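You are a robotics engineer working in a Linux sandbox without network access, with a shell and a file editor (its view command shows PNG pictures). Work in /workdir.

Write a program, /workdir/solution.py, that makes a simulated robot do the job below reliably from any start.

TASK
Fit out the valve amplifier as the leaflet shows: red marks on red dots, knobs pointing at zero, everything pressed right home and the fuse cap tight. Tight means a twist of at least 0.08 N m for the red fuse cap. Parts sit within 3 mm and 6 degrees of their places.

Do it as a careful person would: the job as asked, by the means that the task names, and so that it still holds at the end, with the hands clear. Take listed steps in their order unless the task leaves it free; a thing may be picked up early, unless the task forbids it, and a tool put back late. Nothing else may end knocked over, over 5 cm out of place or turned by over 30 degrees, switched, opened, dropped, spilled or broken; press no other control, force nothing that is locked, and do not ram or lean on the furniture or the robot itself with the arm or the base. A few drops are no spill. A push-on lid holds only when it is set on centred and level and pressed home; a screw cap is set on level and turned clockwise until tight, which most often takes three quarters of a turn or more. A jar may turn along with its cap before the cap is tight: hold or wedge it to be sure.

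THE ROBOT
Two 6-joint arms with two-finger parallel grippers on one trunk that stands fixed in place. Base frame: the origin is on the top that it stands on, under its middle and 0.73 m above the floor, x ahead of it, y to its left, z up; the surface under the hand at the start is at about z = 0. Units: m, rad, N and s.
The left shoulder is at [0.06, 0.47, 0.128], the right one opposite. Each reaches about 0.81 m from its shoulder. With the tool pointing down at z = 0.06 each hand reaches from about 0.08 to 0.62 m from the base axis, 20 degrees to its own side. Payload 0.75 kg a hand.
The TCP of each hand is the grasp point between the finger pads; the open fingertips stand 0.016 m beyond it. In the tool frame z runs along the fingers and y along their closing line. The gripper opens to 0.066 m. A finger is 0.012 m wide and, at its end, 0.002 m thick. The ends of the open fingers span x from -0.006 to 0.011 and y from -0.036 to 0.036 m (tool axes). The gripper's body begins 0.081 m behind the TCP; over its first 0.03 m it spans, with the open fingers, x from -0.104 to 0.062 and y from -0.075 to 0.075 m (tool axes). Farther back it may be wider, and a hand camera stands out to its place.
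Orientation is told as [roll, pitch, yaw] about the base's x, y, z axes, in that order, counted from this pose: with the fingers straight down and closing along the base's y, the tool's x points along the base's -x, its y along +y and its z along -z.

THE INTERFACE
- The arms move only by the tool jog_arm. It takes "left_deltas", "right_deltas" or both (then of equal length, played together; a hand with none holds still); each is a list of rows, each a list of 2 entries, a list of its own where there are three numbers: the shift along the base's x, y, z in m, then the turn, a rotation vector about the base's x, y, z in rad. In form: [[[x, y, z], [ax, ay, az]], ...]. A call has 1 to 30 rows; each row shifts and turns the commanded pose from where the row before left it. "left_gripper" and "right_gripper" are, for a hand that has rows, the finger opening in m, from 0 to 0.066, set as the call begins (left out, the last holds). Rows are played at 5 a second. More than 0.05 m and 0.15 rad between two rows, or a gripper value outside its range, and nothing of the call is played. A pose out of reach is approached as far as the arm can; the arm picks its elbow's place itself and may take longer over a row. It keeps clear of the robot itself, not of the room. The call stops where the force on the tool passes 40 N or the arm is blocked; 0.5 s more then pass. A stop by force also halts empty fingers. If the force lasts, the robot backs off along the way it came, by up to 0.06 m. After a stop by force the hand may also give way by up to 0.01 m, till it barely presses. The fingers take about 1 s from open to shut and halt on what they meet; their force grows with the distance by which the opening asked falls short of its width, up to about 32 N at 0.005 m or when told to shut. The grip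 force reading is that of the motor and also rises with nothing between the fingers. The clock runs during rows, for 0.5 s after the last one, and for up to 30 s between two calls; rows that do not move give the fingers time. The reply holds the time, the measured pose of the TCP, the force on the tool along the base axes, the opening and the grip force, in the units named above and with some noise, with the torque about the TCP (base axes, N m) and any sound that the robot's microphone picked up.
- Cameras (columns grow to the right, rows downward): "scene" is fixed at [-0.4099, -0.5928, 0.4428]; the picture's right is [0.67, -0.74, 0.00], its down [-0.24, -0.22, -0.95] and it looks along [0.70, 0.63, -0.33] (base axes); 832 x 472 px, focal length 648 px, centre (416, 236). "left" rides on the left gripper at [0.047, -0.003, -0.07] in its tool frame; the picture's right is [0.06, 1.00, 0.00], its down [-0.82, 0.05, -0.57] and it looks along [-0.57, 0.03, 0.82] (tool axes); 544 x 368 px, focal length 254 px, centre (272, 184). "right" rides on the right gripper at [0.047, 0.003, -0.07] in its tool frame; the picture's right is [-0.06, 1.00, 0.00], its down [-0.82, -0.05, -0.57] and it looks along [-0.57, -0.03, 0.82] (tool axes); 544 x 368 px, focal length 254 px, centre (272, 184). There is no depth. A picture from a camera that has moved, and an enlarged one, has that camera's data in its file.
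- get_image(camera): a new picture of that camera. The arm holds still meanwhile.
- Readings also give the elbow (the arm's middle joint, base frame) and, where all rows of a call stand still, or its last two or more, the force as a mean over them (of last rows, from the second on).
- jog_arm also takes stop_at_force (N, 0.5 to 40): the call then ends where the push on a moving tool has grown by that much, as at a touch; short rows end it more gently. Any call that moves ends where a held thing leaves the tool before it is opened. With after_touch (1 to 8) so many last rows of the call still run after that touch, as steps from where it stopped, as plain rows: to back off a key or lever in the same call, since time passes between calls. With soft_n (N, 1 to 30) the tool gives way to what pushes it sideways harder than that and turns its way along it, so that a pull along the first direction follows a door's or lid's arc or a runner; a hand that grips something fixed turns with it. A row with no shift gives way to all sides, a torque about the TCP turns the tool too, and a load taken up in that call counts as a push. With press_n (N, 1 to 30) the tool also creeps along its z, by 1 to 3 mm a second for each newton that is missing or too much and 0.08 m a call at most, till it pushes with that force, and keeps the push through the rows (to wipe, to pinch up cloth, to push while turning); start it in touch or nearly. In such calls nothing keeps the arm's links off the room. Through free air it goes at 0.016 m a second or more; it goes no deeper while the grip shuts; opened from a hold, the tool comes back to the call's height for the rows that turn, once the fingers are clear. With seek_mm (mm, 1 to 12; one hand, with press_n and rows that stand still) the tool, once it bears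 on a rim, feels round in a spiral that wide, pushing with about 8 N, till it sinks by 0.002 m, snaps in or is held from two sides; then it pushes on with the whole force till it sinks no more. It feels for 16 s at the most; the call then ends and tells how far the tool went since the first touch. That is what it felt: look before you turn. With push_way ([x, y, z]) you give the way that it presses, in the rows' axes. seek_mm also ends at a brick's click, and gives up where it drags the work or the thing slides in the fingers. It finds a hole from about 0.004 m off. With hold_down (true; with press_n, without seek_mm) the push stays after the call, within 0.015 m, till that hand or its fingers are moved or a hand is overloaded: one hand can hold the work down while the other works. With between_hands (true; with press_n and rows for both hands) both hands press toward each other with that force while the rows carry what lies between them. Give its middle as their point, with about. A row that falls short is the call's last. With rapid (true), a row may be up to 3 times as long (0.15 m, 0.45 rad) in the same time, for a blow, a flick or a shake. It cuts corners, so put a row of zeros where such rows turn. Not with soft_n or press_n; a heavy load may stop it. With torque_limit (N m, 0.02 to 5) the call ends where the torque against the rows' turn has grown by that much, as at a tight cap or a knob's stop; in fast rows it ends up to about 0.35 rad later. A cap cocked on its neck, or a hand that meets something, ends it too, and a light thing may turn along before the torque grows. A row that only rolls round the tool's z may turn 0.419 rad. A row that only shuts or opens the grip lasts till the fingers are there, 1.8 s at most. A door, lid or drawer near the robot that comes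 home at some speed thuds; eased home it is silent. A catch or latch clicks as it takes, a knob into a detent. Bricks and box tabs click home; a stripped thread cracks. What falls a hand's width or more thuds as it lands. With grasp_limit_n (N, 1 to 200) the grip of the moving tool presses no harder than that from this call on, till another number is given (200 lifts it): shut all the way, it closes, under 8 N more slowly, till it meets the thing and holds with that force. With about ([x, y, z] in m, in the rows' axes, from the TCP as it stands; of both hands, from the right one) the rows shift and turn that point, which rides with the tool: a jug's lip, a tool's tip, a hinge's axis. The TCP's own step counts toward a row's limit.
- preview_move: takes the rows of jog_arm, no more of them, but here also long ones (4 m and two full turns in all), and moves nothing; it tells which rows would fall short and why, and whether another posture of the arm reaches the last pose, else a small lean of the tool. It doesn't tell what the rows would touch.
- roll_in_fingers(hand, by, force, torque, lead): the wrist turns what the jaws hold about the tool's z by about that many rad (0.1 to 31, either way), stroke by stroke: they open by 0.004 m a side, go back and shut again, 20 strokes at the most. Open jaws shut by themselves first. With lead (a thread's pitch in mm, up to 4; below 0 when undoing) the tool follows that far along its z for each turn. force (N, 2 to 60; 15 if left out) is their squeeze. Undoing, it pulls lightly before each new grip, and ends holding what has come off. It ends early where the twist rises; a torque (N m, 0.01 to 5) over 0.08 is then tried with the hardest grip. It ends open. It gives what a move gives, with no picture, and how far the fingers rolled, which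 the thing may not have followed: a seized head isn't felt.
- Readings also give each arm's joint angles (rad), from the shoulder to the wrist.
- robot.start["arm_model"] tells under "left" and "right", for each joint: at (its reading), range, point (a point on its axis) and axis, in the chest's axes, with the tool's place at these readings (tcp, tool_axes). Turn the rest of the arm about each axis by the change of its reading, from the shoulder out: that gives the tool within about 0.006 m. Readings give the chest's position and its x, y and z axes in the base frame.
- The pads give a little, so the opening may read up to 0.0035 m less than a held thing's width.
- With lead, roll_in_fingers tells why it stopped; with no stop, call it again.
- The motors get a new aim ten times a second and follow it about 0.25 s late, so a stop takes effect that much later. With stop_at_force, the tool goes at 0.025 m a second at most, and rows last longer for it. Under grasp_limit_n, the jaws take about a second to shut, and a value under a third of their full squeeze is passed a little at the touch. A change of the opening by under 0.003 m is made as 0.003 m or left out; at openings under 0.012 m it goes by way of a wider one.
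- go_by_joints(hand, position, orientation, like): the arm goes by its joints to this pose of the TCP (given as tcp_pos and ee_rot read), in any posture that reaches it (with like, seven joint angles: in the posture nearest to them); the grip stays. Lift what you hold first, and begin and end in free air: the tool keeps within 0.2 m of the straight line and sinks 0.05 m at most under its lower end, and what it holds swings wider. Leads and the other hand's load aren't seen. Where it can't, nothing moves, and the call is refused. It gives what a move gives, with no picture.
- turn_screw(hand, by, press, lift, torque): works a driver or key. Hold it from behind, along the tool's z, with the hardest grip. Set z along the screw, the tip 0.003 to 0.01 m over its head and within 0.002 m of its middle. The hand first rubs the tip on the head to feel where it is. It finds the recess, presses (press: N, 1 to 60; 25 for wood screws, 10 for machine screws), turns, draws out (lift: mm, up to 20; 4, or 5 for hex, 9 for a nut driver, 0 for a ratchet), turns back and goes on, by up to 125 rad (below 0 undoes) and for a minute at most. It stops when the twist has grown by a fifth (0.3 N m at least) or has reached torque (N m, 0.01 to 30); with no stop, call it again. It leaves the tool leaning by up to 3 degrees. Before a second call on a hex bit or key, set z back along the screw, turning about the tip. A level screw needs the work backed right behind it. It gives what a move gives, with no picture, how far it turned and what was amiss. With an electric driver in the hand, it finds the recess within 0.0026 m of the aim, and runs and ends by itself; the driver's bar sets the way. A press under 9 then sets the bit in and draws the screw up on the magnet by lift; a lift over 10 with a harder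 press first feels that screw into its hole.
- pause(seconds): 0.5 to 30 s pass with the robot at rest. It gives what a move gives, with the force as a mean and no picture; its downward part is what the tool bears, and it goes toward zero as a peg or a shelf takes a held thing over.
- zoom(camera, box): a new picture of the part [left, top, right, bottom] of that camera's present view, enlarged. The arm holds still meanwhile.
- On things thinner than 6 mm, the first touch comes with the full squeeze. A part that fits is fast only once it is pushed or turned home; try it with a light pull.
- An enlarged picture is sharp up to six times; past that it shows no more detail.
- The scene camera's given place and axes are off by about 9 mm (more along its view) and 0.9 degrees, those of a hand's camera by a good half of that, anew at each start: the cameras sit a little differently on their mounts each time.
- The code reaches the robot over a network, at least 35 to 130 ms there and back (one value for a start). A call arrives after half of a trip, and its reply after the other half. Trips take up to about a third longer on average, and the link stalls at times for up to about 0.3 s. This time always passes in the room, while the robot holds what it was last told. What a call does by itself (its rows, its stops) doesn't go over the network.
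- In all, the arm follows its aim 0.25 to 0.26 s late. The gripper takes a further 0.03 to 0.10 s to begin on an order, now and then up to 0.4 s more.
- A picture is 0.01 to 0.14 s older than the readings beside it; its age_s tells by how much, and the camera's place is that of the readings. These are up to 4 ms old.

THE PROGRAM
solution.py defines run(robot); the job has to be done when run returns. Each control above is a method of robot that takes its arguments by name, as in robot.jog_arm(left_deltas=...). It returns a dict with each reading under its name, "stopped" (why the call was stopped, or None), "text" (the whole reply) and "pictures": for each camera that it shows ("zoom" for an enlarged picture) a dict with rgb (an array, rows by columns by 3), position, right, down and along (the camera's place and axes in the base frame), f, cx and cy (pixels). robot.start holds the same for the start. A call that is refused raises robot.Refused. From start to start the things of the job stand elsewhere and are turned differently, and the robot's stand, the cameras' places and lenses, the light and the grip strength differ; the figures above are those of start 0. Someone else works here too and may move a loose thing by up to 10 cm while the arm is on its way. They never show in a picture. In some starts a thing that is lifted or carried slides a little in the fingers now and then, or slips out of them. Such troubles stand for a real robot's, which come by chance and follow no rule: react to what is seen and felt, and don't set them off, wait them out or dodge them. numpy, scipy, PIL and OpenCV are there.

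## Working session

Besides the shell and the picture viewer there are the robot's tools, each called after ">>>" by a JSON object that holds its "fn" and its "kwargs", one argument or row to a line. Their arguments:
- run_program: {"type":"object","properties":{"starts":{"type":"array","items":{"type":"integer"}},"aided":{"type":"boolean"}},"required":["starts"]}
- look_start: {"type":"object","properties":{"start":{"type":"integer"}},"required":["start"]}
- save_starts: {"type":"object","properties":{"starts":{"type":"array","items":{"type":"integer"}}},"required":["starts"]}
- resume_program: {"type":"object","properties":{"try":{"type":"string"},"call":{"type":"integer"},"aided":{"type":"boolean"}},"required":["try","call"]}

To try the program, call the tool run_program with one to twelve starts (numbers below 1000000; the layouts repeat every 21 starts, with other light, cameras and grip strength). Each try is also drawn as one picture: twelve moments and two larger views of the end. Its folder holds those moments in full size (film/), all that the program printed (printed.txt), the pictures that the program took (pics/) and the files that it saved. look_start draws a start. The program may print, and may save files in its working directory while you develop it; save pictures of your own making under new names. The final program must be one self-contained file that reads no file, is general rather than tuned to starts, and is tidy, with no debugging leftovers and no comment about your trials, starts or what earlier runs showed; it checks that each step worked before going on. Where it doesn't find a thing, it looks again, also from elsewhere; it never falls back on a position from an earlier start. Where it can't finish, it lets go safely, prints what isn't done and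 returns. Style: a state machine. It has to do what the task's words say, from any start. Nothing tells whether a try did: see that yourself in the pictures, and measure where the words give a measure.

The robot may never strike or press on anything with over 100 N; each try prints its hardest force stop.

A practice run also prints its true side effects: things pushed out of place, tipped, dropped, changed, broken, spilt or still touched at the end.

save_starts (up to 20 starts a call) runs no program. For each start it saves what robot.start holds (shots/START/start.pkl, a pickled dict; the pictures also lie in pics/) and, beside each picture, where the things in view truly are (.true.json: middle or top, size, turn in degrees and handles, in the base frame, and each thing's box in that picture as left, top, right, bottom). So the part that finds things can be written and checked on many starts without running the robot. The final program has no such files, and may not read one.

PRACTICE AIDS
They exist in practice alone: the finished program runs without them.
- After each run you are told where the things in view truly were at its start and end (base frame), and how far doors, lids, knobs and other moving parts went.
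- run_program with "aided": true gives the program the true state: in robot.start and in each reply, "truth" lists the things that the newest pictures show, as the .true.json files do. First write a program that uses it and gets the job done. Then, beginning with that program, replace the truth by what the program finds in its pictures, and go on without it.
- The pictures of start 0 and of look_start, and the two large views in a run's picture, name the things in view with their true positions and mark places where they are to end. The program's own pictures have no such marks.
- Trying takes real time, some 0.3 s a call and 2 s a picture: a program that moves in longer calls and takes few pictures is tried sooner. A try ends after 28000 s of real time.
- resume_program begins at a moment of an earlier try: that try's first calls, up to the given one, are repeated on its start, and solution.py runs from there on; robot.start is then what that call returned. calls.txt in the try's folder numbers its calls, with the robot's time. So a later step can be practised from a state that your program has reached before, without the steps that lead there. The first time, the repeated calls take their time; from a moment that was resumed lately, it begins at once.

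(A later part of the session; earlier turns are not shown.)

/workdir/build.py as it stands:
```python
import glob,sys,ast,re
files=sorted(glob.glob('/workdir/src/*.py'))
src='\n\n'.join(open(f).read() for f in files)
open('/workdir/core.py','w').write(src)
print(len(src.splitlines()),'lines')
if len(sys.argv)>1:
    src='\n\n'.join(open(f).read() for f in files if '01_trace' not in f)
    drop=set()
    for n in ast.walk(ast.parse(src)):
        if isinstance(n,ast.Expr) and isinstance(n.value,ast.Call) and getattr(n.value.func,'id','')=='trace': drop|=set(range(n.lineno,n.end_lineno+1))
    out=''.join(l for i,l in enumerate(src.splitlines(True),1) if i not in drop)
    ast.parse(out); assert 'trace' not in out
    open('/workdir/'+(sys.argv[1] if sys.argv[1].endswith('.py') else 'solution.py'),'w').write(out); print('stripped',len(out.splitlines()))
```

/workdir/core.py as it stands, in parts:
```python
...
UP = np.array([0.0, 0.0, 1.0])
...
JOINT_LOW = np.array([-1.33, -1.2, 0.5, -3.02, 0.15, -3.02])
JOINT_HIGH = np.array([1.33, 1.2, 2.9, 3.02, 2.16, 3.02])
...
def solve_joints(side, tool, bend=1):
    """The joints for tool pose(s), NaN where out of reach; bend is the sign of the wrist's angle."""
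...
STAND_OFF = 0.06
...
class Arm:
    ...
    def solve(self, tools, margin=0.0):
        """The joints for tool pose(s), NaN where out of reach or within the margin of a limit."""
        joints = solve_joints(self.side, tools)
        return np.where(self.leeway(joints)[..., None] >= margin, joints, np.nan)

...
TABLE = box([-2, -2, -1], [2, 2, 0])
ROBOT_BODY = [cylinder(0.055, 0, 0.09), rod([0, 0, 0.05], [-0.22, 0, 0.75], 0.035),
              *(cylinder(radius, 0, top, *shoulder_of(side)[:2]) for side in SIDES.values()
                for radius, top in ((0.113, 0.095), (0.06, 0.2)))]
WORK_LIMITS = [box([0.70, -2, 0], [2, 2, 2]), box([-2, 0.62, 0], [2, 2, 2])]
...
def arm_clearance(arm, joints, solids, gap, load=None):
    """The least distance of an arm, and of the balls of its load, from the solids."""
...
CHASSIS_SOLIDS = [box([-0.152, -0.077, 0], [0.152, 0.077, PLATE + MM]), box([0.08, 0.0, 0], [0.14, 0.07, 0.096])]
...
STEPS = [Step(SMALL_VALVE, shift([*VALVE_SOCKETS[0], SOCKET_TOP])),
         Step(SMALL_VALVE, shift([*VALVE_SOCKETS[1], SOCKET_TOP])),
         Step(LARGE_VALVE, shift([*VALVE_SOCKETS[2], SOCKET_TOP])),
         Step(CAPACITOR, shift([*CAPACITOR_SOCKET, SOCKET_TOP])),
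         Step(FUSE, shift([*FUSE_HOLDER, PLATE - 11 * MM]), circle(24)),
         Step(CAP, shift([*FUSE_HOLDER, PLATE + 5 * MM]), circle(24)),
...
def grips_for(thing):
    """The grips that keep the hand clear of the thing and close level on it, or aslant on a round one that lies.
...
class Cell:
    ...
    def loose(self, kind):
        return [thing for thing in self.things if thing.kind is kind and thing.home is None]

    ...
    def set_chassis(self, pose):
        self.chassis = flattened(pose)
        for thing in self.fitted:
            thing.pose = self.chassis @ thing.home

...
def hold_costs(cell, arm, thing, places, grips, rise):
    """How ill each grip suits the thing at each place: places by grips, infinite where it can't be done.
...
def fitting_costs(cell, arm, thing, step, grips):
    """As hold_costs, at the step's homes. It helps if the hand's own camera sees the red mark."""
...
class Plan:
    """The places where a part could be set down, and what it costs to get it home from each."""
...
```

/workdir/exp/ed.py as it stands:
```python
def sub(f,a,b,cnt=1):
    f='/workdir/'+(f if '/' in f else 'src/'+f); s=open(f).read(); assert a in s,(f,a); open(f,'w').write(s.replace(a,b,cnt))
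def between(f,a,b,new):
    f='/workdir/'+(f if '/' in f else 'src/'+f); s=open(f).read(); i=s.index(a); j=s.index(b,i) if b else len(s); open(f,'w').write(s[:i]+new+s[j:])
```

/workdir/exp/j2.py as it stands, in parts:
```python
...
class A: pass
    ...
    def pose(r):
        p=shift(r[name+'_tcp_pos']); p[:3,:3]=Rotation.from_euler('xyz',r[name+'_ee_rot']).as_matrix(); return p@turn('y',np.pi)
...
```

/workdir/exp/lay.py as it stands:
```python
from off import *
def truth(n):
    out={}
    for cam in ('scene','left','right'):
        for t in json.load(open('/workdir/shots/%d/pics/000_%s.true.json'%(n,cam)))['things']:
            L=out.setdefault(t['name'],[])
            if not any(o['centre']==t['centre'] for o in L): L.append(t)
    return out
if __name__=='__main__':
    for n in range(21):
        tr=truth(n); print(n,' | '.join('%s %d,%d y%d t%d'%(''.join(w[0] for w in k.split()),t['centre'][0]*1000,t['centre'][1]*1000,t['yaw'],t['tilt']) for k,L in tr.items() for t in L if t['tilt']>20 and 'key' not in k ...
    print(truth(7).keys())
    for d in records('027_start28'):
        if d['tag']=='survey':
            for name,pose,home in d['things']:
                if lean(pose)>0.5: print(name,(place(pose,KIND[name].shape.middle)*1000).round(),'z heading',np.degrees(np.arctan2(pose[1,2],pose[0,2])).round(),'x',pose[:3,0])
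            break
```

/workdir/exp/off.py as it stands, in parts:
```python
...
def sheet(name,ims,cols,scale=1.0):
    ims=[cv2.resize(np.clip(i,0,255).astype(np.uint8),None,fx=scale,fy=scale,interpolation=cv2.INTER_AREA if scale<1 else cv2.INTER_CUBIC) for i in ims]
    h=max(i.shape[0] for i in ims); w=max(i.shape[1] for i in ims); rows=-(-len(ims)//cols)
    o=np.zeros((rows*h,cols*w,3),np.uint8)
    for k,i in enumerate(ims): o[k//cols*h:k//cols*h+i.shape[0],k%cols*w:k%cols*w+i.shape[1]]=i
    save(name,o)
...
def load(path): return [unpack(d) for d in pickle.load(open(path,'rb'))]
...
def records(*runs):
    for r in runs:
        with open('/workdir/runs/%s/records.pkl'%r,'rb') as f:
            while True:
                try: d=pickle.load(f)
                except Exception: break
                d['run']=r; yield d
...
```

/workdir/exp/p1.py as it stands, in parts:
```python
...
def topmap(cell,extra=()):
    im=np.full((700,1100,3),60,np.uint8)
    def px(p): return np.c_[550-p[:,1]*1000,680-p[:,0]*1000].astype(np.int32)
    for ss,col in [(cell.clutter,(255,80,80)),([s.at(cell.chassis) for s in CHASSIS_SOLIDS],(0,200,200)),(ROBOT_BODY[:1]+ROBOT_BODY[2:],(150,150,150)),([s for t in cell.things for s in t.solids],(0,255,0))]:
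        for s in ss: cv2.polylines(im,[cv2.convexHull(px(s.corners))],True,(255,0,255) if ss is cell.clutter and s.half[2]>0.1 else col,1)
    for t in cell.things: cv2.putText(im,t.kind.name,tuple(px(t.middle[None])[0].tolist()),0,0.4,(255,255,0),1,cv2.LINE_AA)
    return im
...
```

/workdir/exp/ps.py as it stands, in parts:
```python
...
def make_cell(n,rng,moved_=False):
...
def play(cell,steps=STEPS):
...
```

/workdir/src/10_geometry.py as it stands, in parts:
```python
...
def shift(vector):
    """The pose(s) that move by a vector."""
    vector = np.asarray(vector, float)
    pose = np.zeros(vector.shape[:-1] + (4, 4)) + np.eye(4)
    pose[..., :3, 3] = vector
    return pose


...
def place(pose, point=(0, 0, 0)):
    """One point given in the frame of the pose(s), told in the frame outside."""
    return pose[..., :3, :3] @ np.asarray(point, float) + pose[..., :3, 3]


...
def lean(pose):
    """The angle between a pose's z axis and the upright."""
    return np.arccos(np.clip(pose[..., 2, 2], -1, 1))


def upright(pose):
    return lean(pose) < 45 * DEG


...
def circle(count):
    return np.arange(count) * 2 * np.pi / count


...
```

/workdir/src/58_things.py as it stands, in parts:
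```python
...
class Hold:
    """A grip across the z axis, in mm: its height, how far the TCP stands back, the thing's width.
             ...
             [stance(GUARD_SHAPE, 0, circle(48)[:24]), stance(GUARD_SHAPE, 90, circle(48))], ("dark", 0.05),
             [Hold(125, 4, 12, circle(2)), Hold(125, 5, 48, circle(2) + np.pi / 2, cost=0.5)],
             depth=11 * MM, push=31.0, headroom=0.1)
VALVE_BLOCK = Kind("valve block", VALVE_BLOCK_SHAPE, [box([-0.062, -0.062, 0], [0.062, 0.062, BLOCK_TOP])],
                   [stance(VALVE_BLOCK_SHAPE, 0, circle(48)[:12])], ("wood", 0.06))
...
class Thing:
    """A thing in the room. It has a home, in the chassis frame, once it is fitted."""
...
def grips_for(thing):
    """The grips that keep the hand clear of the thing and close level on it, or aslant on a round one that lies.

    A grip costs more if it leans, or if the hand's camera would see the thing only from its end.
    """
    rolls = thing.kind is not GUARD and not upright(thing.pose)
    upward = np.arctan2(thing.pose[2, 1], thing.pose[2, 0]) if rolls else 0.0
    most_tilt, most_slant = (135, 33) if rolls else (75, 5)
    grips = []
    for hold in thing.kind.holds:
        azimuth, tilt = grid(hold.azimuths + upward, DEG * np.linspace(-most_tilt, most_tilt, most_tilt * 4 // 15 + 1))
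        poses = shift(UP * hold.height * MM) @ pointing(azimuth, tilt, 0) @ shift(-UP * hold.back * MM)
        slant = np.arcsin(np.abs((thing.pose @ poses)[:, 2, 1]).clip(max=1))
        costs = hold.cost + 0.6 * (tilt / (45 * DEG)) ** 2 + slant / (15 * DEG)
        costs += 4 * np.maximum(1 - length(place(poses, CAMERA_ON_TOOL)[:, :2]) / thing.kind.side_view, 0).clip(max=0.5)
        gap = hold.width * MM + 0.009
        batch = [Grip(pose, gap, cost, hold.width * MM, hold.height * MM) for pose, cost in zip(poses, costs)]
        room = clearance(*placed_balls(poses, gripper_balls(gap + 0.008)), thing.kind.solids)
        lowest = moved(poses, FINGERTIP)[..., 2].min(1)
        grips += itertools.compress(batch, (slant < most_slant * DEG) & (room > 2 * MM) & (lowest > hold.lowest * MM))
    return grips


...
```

```bash
cd /workdir/exp; cat > lay2.py <<'E'
"""collects the first survey of each run into layouts.pkl"""
from off import *
import os
out=pickle.load(open('layouts.pkl','rb')) if os.path.exists('layouts.pkl') else {}
for r in sorted(os.listdir('/workdir/runs')):
    n=int(r.split('start')[1].split('_')[0])%21
    if int(r[:3])<25 or n in out or not os.path.exists('/workdir/runs/%s/records.pkl'%r): continue
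    for d in records(r):
        if d['tag']=='survey':
            out[n]=dict(chassis=d['chassis'],things=d['things'],truth=d['truth']); break
pickle.dump(out,open('layouts.pkl','wb')); print(sorted(out))
for n,d in sorted(out.items()):
    g=[p for k,p,h in d['things'] if k=='guard'][0]; t=d['truth']['valve guard'][0]
    print(n,'guard',t['centre'],t['yaw'],t['tilt'],'z heading',np.degrees(np.arctan2(g[1,2],g[0,2])).round(),'| n',len(d['things']))
E
python3 lay2.py
```

```text
[1, 2, 4, 5, 6, 7, 8, 9, 10, 11, 12, 13, 14, 15]
1 guard [0.47, -0.245, 0.032] 2.0 90 z heading -87.0 | n 9
2 guard [0.369, -0.283, 0.072] -92.0 0 z heading 64.0 | n 11
4 guard [0.383, -0.273, 0.032] -135.0 90 z heading 135.0 | n 12
5 guard [0.498, -0.187, 0.032] -179.0 90 z heading 90.0 | n 10
6 guard [0.455, -0.263, 0.032] 112.0 90 z heading 23.0 | n 12
7 guard [0.368, -0.276, 0.032] -92.0 90 z heading 178.0 | n 12
8 guard [0.445, -0.304, 0.032] -7.0 90 z heading -97.0 | n 12
9 guard [0.386, -0.279, 0.032] 91.0 90 z heading 1.0 | n 12
10 guard [0.554, -0.222, 0.032] -2.0 90 z heading -91.0 | n 12
11 guard [0.376, -0.271, 0.032] 135.0 90 z heading 44.0 | n 12
12 guard [0.497, -0.279, 0.032] 142.0 90 z heading 52.0 | n 12
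13 guard [0.396, -0.254, 0.032] 115.0 90 z heading 25.0 | n 12
14 guard [0.398, -0.275, 0.032] 127.0 90 z heading 37.0 | n 12
15 guard [0.232, -0.325, 0.032] -18.0 90 z heading -107.0 | n 12
```

```bash
cd /workdir/exp; cat > ps2.py <<'E'
from ps import *
from p1 import topmap
core.trace=lambda *a,**k:None
def why(cell,th):
    G=grips_for(th); print(th.kind.name,(th.middle*1000).round(),'z heading',np.degrees(np.arctan2(th.pose[1,2],th.pose[0,2])).round(),'grips',len(G),'tilts',sorted({round(np.degrees(np.arccos(-g.pose[2,2]))) for g in G}))
    for arm in cell.arms:
        at=th.pose@np.array([g.pose for g in G]); J=arm.solve(np.array([at,shift(UP*STAND_OFF)@at,at@shift(-UP*STAND_OFF)]),0.03); ok=np.ptp(J,axis=0).max(-1)<0.9
        raw=solve_joints(arm.side,at); lo=np.minimum(raw-JOINT_LOW,JOINT_HIGH-raw); b=np.nanargmax(lo.min(1)) if np.isfinite(lo).any() else 0
        print(' ',arm.name,'at',np.isfinite(J[0,:,0]).sum(),'all three',ok.sum(),'takeable',np.isfinite(hold_costs(cell,arm,th,th.pose[None],G,STAND_OFF)).sum(),'best leeway',lo[b].round(2))
        res=[]
        for i in np.flatnonzero(ok)[::max(1,ok.sum()//150)]:
            g=G[i]; named=[('table',[TABLE])]+[(t.kind.name,t.solids) for t in cell.things if t is not th]+[('chassis',[s.at(cell.chassis) for s in CHASSIS_SOLIDS]),('body',ROBOT_BODY),('limits',WORK_LIMITS)]
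            r=sorted((float(round(arm_clearance(arm,J[:,i],s,g.gap).min()*1000,1)),n) for n,s in named); res.append((r[:2],'h%.0f tilt %.0f slant %.0f'%(g.height*1000,np.degrees(np.arccos(-g.pose[2,2])),np.degrees(np.arcsin(abs(at[i][2,1]))))))
        for r in sorted(res)[::-1][:2]: print('    ',r)
if __name__=='__main__':
    ims=[]
    for a in sys.argv[1:]:
        n,i=map(int,a.split(':')[:2]); seed=int((a+':0').split(':')[2]); cell=make_cell(n,np.random.default_rng(n+100*seed),seed>=10)
        for s in STEPS[:i]:
            for th in sorted(cell.loose(s.kind),key=lambda t:lean(t.pose))[:1]: th.home=s.home
        cell.set_chassis(cell.chassis); print('layout',n); why(cell,min(cell.loose(STEPS[i].kind),key=lambda t:lean(t.pose))); ims.append(topmap(cell))
    sheet('a.png',ims,3,0.5)
E
python3 ps2.py 5:8 6:8 12:8 13:8 14:8 15:8 2:3 4:3 9:1 2>&1 | cut -c1-200
```

```text
layout 5
guard [ 498. -187.   32.] z heading 91.0 grips 42 tilts [0, 7, 8, 15, 22, 23, 30, 38, 45, 52, 60, 67, 68, 75]
  left at 0 all three 0 takeable 0 best leeway [0.58 0.   0.12 1.76 0.63 1.4 ]
  right at 0 all three 0 takeable 0 best leeway [ 0.59  0.13 -0.04  2.82  0.38  0.75]
layout 6
guard [ 455. -263.   32.] z heading 22.0 grips 42 tilts [0, 7, 8, 15, 22, 23, 30, 38, 45, 52, 60, 67, 68, 75]
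  left at 0 all three 0 takeable 0 best leeway [nan nan nan nan nan nan]
  right at 2 all three 0 takeable 0 best leeway [0.87 0.34 0.37 3.   0.49 2.94]
layout 12
guard [ 497. -279.   32.] z heading 52.0 grips 42 tilts [0, 7, 8, 15, 22, 23, 30, 38, 45, 52, 60, 67, 68, 75]
  left at 0 all three 0 takeable 0 best leeway [nan nan nan nan nan nan]
  right at 2 all three 0 takeable 0 best leeway [0.82 0.21 0.13 2.92 0.39 0.29]
layout 13
guard [ 396. -254.   32.] z heading 24.0 grips 42 tilts [0, 7, 8, 15, 22, 23, 30, 38, 45, 52, 60, 67, 68, 75]
  left at 0 all three 0 takeable 0 best leeway [nan nan nan nan nan nan]
  right at 4 all three 2 takeable 0 best leeway [0.79 0.53 0.74 2.99 0.66 2.91]
     ([(-17.2, 'leaflet'), (19.9, 'table')], 'h125 tilt 75 slant 0')
     ([(-35.2, 'leaflet'), (20.1, 'table')], 'h125 tilt 68 slant 0')
layout 14
guard [ 398. -275.   32.] z heading 37.0 grips 42 tilts [0, 7, 8, 15, 22, 23, 30, 38, 45, 52, 60, 67, 68, 75]
  left at 0 all three 0 takeable 0 best leeway [nan nan nan nan nan nan]
  right at 4 all three 2 takeable 0 best leeway [0.78 0.56 0.79 3.   0.69 2.93]
     ([(-7.6, 'leaflet'), (19.9, 'table')], 'h125 tilt 75 slant 0')
     ([(-25.1, 'leaflet'), (20.1, 'table')], 'h125 tilt 68 slant 0')
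layout 15
guard [ 232. -325.   32.] z heading -108.0 grips 42 tilts [0, 7, 8, 15, 22, 23, 30, 38, 45, 52, 60, 67, 68, 75]
  left at 0 all three 0 takeable 0 best leeway [nan nan nan nan nan nan]
  right at 17 all three 14 takeable 0 best leeway [0.48 0.2  0.25 2.04 0.6  2.59]
     ([(-5.5, 'body'), (19.9, 'table')], 'h125 tilt 75 slant 0')
     ([(-7.1, 'body'), (18.6, 'table')], 'h125 tilt 75 slant 0')
layout 2
capacitor [126. 342.  17.] z heading 34.0 grips 2220 tilts [0, 7, 8, 15, 22, 23, 30, 38, 45, 52, 60, 67, 68, 75, 82, 83, 90, 97, 98, 105, 112, 113, 120, 128, 135]
  left at 926 all three 837 takeable 0 best leeway [1.3  0.58 0.52 2.46 0.59 2.42]
     ([(-0.5, 'table'), (6.2, 'body')], 'h33 tilt 75 slant 30')
     ([(-0.5, 'table'), (6.2, 'body')], 'h33 tilt 105 slant 30')
  right at 0 all three 0 takeable 0 best leeway [nan nan nan nan nan nan]
layout 4
capacitor [ 34. 187.  17.] z heading 129.0 grips 2220 tilts [0, 7, 8, 15, 22, 23, 30, 38, 45, 52, 60, 67, 68, 75, 82, 83, 90, 97, 98, 105, 112, 113, 120, 128, 135]
  left at 60 all three 30 takeable 0 best leeway [0.09 0.87 0.77 2.38 0.84 2.81]
     ([(-0.2, 'table'), (16.2, 'large knob')], 'h46 tilt 135 slant 30')
     ([(-0.2, 'table'), (12.2, 'large knob')], 'h33 tilt 135 slant 30')
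  right at 0 all three 0 takeable 0 best leeway [-0.08  0.17  0.28  2.18  0.9   0.93]
layout 9
small valve [269. 352.  16.] z heading -174.0 grips 2190 tilts [0, 7, 8, 15, 22, 23, 30, 38, 45, 52, 60, 67, 68, 75, 82, 83, 90, 97, 98, 105, 112, 113, 120, 128, 135]
  left at 635 all three 566 takeable 0 best leeway [0.86 0.96 0.78 2.94 0.82 2.41]
     ([(-1.7, 'valve block'), (-0.2, 'table')], 'h40 tilt 135 slant 30')
     ([(-1.9, 'valve block'), (-0.4, 'table')], 'h40 tilt 90 slant 30')
  right at 0 all three 0 takeable 0 best leeway [nan nan nan nan nan nan]
```

View /workdir/v/a.png

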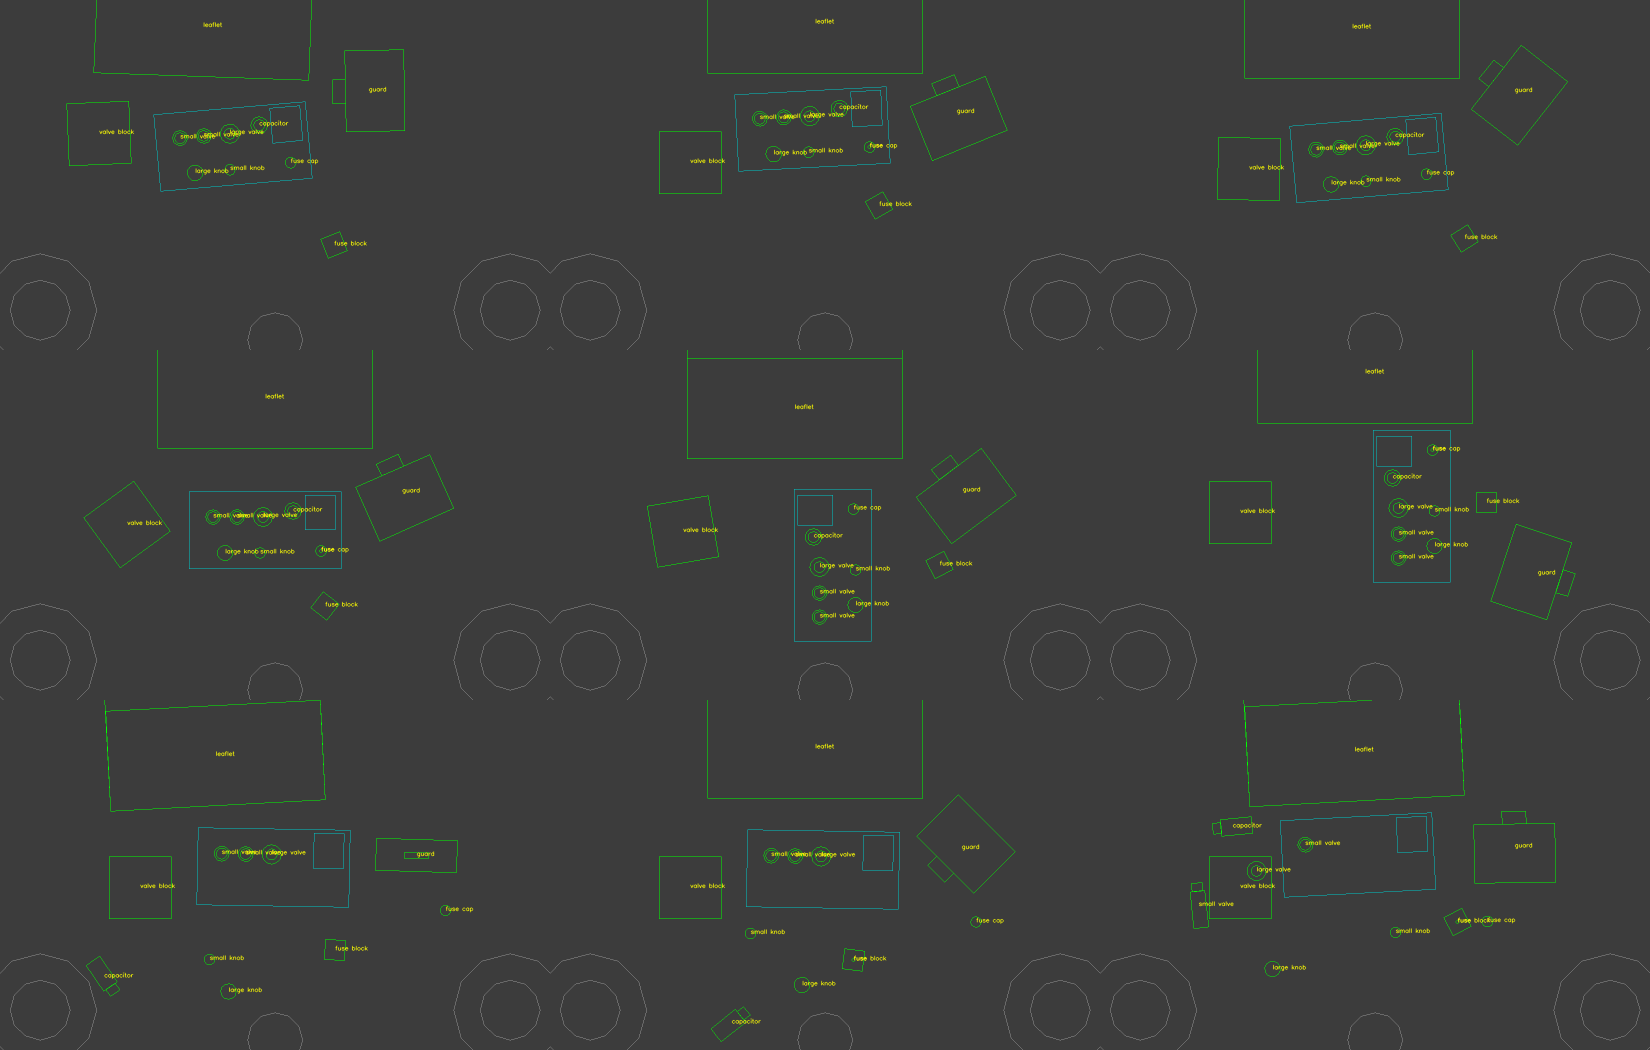

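```bash
cd /workdir; cat > /tmp/e4.py <<'E'
import sys; sys.path.insert(0,'/workdir/exp')
from ed import *
sub('58_things.py','''Hold(125, 5, 48, circle(2) + np.pi / 2, cost=0.5)],''','''Hold(125, 5, 48, circle(2) + np.pi / 2, cost=0.5),
              Hold(129, 9, 48, circle(2) + np.pi / 2, cost=1.5)],''')
sub('58_things.py','''    most_tilt, most_slant = (135, 33) if rolls else (75, 5)
''','''    most_tilt, most_slant = 75 if upright(thing.pose) else 135, 33 if rolls else 5
''')
E
python3 /tmp/e4.py; python3 build.py; cd exp; python3 ps2.py 5:8 6:8 12:8 13:8 14:8 15:8 2>&1 | cut -c1-200 | grep -v "left at"; cat > ps3.py <<'E'
from ps import *
core.trace=lambda tag,**k: print('   ',tag,{a:(round(float(b),2) if a in('cost','index') else b.name if a=='arm' else (round(b.height*1000),round(np.degrees(np.arccos(-b.pose[2,2])))) ) for a,b in k.items()})
for a in sys.argv[1:]:
    n,i=map(int,a.split(':')[:2]); cell=make_cell(n,np.random.default_rng(n))
    for s in STEPS[:i]:
        for th in sorted(cell.loose(s.kind),key=lambda t:lean(t.pose))[:1]: th.home=s.home
    cell.set_chassis(cell.chassis); th=cell.loose(STEPS[i].kind)[0]; print('layout',n,'home',place(cell.chassis@STEPS[i].home),'block',cell.loose(VALVE_BLOCK)[0].middle)
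    G=grips_for(Thing(th.kind,np.eye(4))); pl=Plan(cell,th,STEPS[i])
    for arm in cell.arms:
        c=fitting_costs(cell,arm,th,STEPS[i],G).min(0); h=hold_costs(cell,arm,th,pl.rests,G,STAND_OFF); print('  ',arm.name,'home grips',np.isfinite(c).sum(),c.min().round(2),'rest grips',np.isfinite(h.min(0)).sum(),'both',np.isfinite(h.min(0)+c).sum())
    print(play(cell,STEPS[i:i+1]))
E
python3 ps3.py 6:3 17:3 11:3 11:5 12:3 15:3 19:3 | cut -c1-150 | awk '/^layout/{n=0} {n++; if(n<=9 || /^\[/) print}'
```

```text
2730 lines
layout 5
guard [ 498. -187.   32.] z heading 91.0 grips 88 tilts [0, 7, 8, 15, 22, 23, 30, 38, 45, 52, 60, 67, 68, 75, 82, 83]
     ([(-46.3, 'chassis'), (-32.2, 'capacitor')], 'h129 tilt 22 slant 0')
     ([(-47.1, 'chassis'), (-30.9, 'capacitor')], 'h129 tilt 23 slant 0')
  right at 2 all three 0 takeable 0 best leeway [0.62 0.25 0.18 2.92 0.56 0.75]
layout 6
guard [ 455. -263.   32.] z heading 22.0 grips 88 tilts [0, 7, 8, 15, 22, 23, 30, 38, 45, 52, 60, 67, 68, 75, 82, 83]
  right at 4 all three 1 takeable 0 best leeway [0.86 0.45 0.54 3.01 0.68 2.94]
     ([(-1.5, 'leaflet'), (23.8, 'table')], 'h129 tilt 83 slant 0')
layout 12
guard [ 497. -279.   32.] z heading 52.0 grips 88 tilts [0, 7, 8, 15, 22, 23, 30, 38, 45, 52, 60, 67, 68, 75, 82, 83]
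  right at 6 all three 2 takeable 1 best leeway [0.84 0.34 0.35 2.97 0.61 2.61]
     ([(7.4, 'leaflet'), (23.2, 'table')], 'h129 tilt 82 slant 0')
     ([(-12.9, 'leaflet'), (23.8, 'table')], 'h129 tilt 83 slant 0')
layout 13
guard [ 396. -254.   32.] z heading 24.0 grips 88 tilts [0, 7, 8, 15, 22, 23, 30, 38, 45, 52, 60, 67, 68, 75, 82, 83]
  right at 8 all three 5 takeable 0 best leeway [0.79 0.62 0.86 3.   0.83 2.9 ]
     ([(0.8, 'leaflet'), (23.8, 'table')], 'h129 tilt 83 slant 0')
     ([(-17.2, 'leaflet'), (19.9, 'table')], 'h125 tilt 75 slant 0')
layout 14
guard [ 398. -275.   32.] z heading 37.0 grips 88 tilts [0, 7, 8, 15, 22, 23, 30, 38, 45, 52, 60, 67, 68, 75, 82, 83]
  right at 9 all three 5 takeable 1 best leeway [0.78 0.65 0.91 3.01 0.85 2.93]
     ([(10.0, 'leaflet'), (23.8, 'table')], 'h129 tilt 83 slant 0')
     ([(-7.6, 'leaflet'), (19.9, 'table')], 'h125 tilt 75 slant 0')
layout 15
guard [ 232. -325.   32.] z heading -108.0 grips 88 tilts [0, 7, 8, 15, 22, 23, 30, 38, 45, 52, 60, 67, 68, 75, 82, 83]
  right at 36 all three 30 takeable 0 best leeway [0.43 0.21 0.26 2.09 0.61 0.28]
     ([(-3.8, 'body'), (23.8, 'table')], 'h129 tilt 83 slant 0')
     ([(-5.4, 'body'), (23.2, 'table')], 'h129 tilt 82 slant 0')
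```

```bash
cd /workdir/exp; timeout 500 python3 ps3.py 6:3 17:3 11:3 11:5 12:3 15:3 19:3 > /tmp/a.txt 2>&1; cut -c1-150 /tmp/a.txt | awk '/^layout/{n=0} {n++; if(n<=7 || /^\[/) print}'
```

```text
bash:  6719 Killed                     timeout 500 python3 ps3.py 6:3 17:3 11:3 11:5 12:3 15:3 19:3 > /tmp/a.txt 2>&1
```

```bash
cd /workdir/exp; sed -i 's/h=hold_costs(cell,arm,th,pl.rests,G,STAND_OFF);/h=np.vstack([hold_costs(cell,arm,th,pl.rests[k:k+1],G,STAND_OFF) for k in range(0,len(pl.rests),max(1,len(pl.rests)\/\/16))]);/' ps3.py; timeout 550 python3 -u ps3.py 6:3 17:3 11:3 11:5 12:3 15:3 19:3 > /tmp/a.txt 2>&1; cut -c1-150 /tmp/a.txt | awk '/^layout/{n=0} {n++; if(n<=7 || /^\[/) print}'
```

```text
layout 6 home [ 0.46 -0.03  0.05] block [0.35 0.27 0.01]
   left home grips 5 4.93 rest grips 2805 both 5
   right home grips 69 1.46 rest grips 108 both 0
    grip {'cost': 8.76, 'arm': 'left', 'grip': (33, 38)}
    place {'cost': 9.69, 'index': 4.0}
    grip {'cost': 8.07, 'arm': 'left', 'grip': (33, 15)}
    place {'cost': 9.05, 'index': 0.0}
['lllllLOOP']
layout 17 home [ 0.4  -0.05  0.05] block [0.3  0.27 0.01]
   left home grips 16 4.33 rest grips 2805 both 16
   right home grips 188 1.12 rest grips 72 both 1
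    grip {'cost': 8.82, 'arm': 'left', 'grip': (33, 52)}
    place {'cost': 8.9, 'index': 6.0}
    grip {'cost': 8.07, 'arm': 'left', 'grip': (33, 15)}
    place {'cost': 8.15, 'index': 0.0}
['lllllLOOP']
layout 11 home [ 0.23 -0.09  0.05] block [0.29 0.23 0.01]
   left home grips 0 inf rest grips 2808 both 0
   right home grips 161 1.03 rest grips 543 both 0
    grip {'cost': 9.07, 'arm': 'left', 'grip': (33, 60)}
    place {'cost': inf, 'index': -1.0}
    grip {'cost': 9.07, 'arm': 'left', 'grip': (33, 60)}
    place {'cost': inf, 'index': -1.0}
['l_l_l_l_l_LOOP']
layout 11 home [ 0.17 -0.01  0.05] block [0.29 0.23 0.01]
   left home grips 0 inf rest grips 334 both 0
   right home grips 0 inf rest grips 284 both 0
    grip {'cost': 8.0, 'arm': 'right', 'grip': (14, 0)}
    place {'cost': inf, 'index': -24.0}
    grip {'cost': 8.0, 'arm': 'right', 'grip': (14, 0)}
    place {'cost': inf, 'index': -24.0}
['rrrrrLOOP']
layout 12 home [ 0.41 -0.04  0.05] block [0.34 0.25 0.01]
   left home grips 16 4.4 rest grips 2808 both 16
   right home grips 152 1.12 rest grips 63 both 0
    grip {'cost': 12.39, 'arm': 'left', 'grip': (33, 113)}
    place {'cost': inf, 'index': -1.0}
['lNOREST']
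layout 15 home [ 0.42 -0.03  0.05] block [0.35 0.27 0.01]
   left home grips 0 inf rest grips 2805 both 0
   right home grips 61 1.09 rest grips 97 both 0
    grip {'cost': 9.66, 'arm': 'left', 'grip': (33, 68)}
    place {'cost': inf, 'index': -1.0}
    grip {'cost': 8.82, 'arm': 'left', 'grip': (33, 52)}
    place {'cost': inf, 'index': -1.0}
['l_l_l_l_l_LOOP']
layout 19 home [ 0.33 -0.02  0.05] block [0.3  0.27 0.01]
   left home grips 61 1.02 rest grips 2805 both 61
   right home grips 203 1.12 rest grips 0 both 0
    grip {'cost': 10.92, 'arm': 'right', 'grip': (33, 67)}
    place {'cost': inf, 'index': -1.0}
    grip {'cost': 8.82, 'arm': 'right', 'grip': (33, 52)}
    place {'cost': inf, 'index': -1.0}
['r/_r_r_r_r_LOOP']
```

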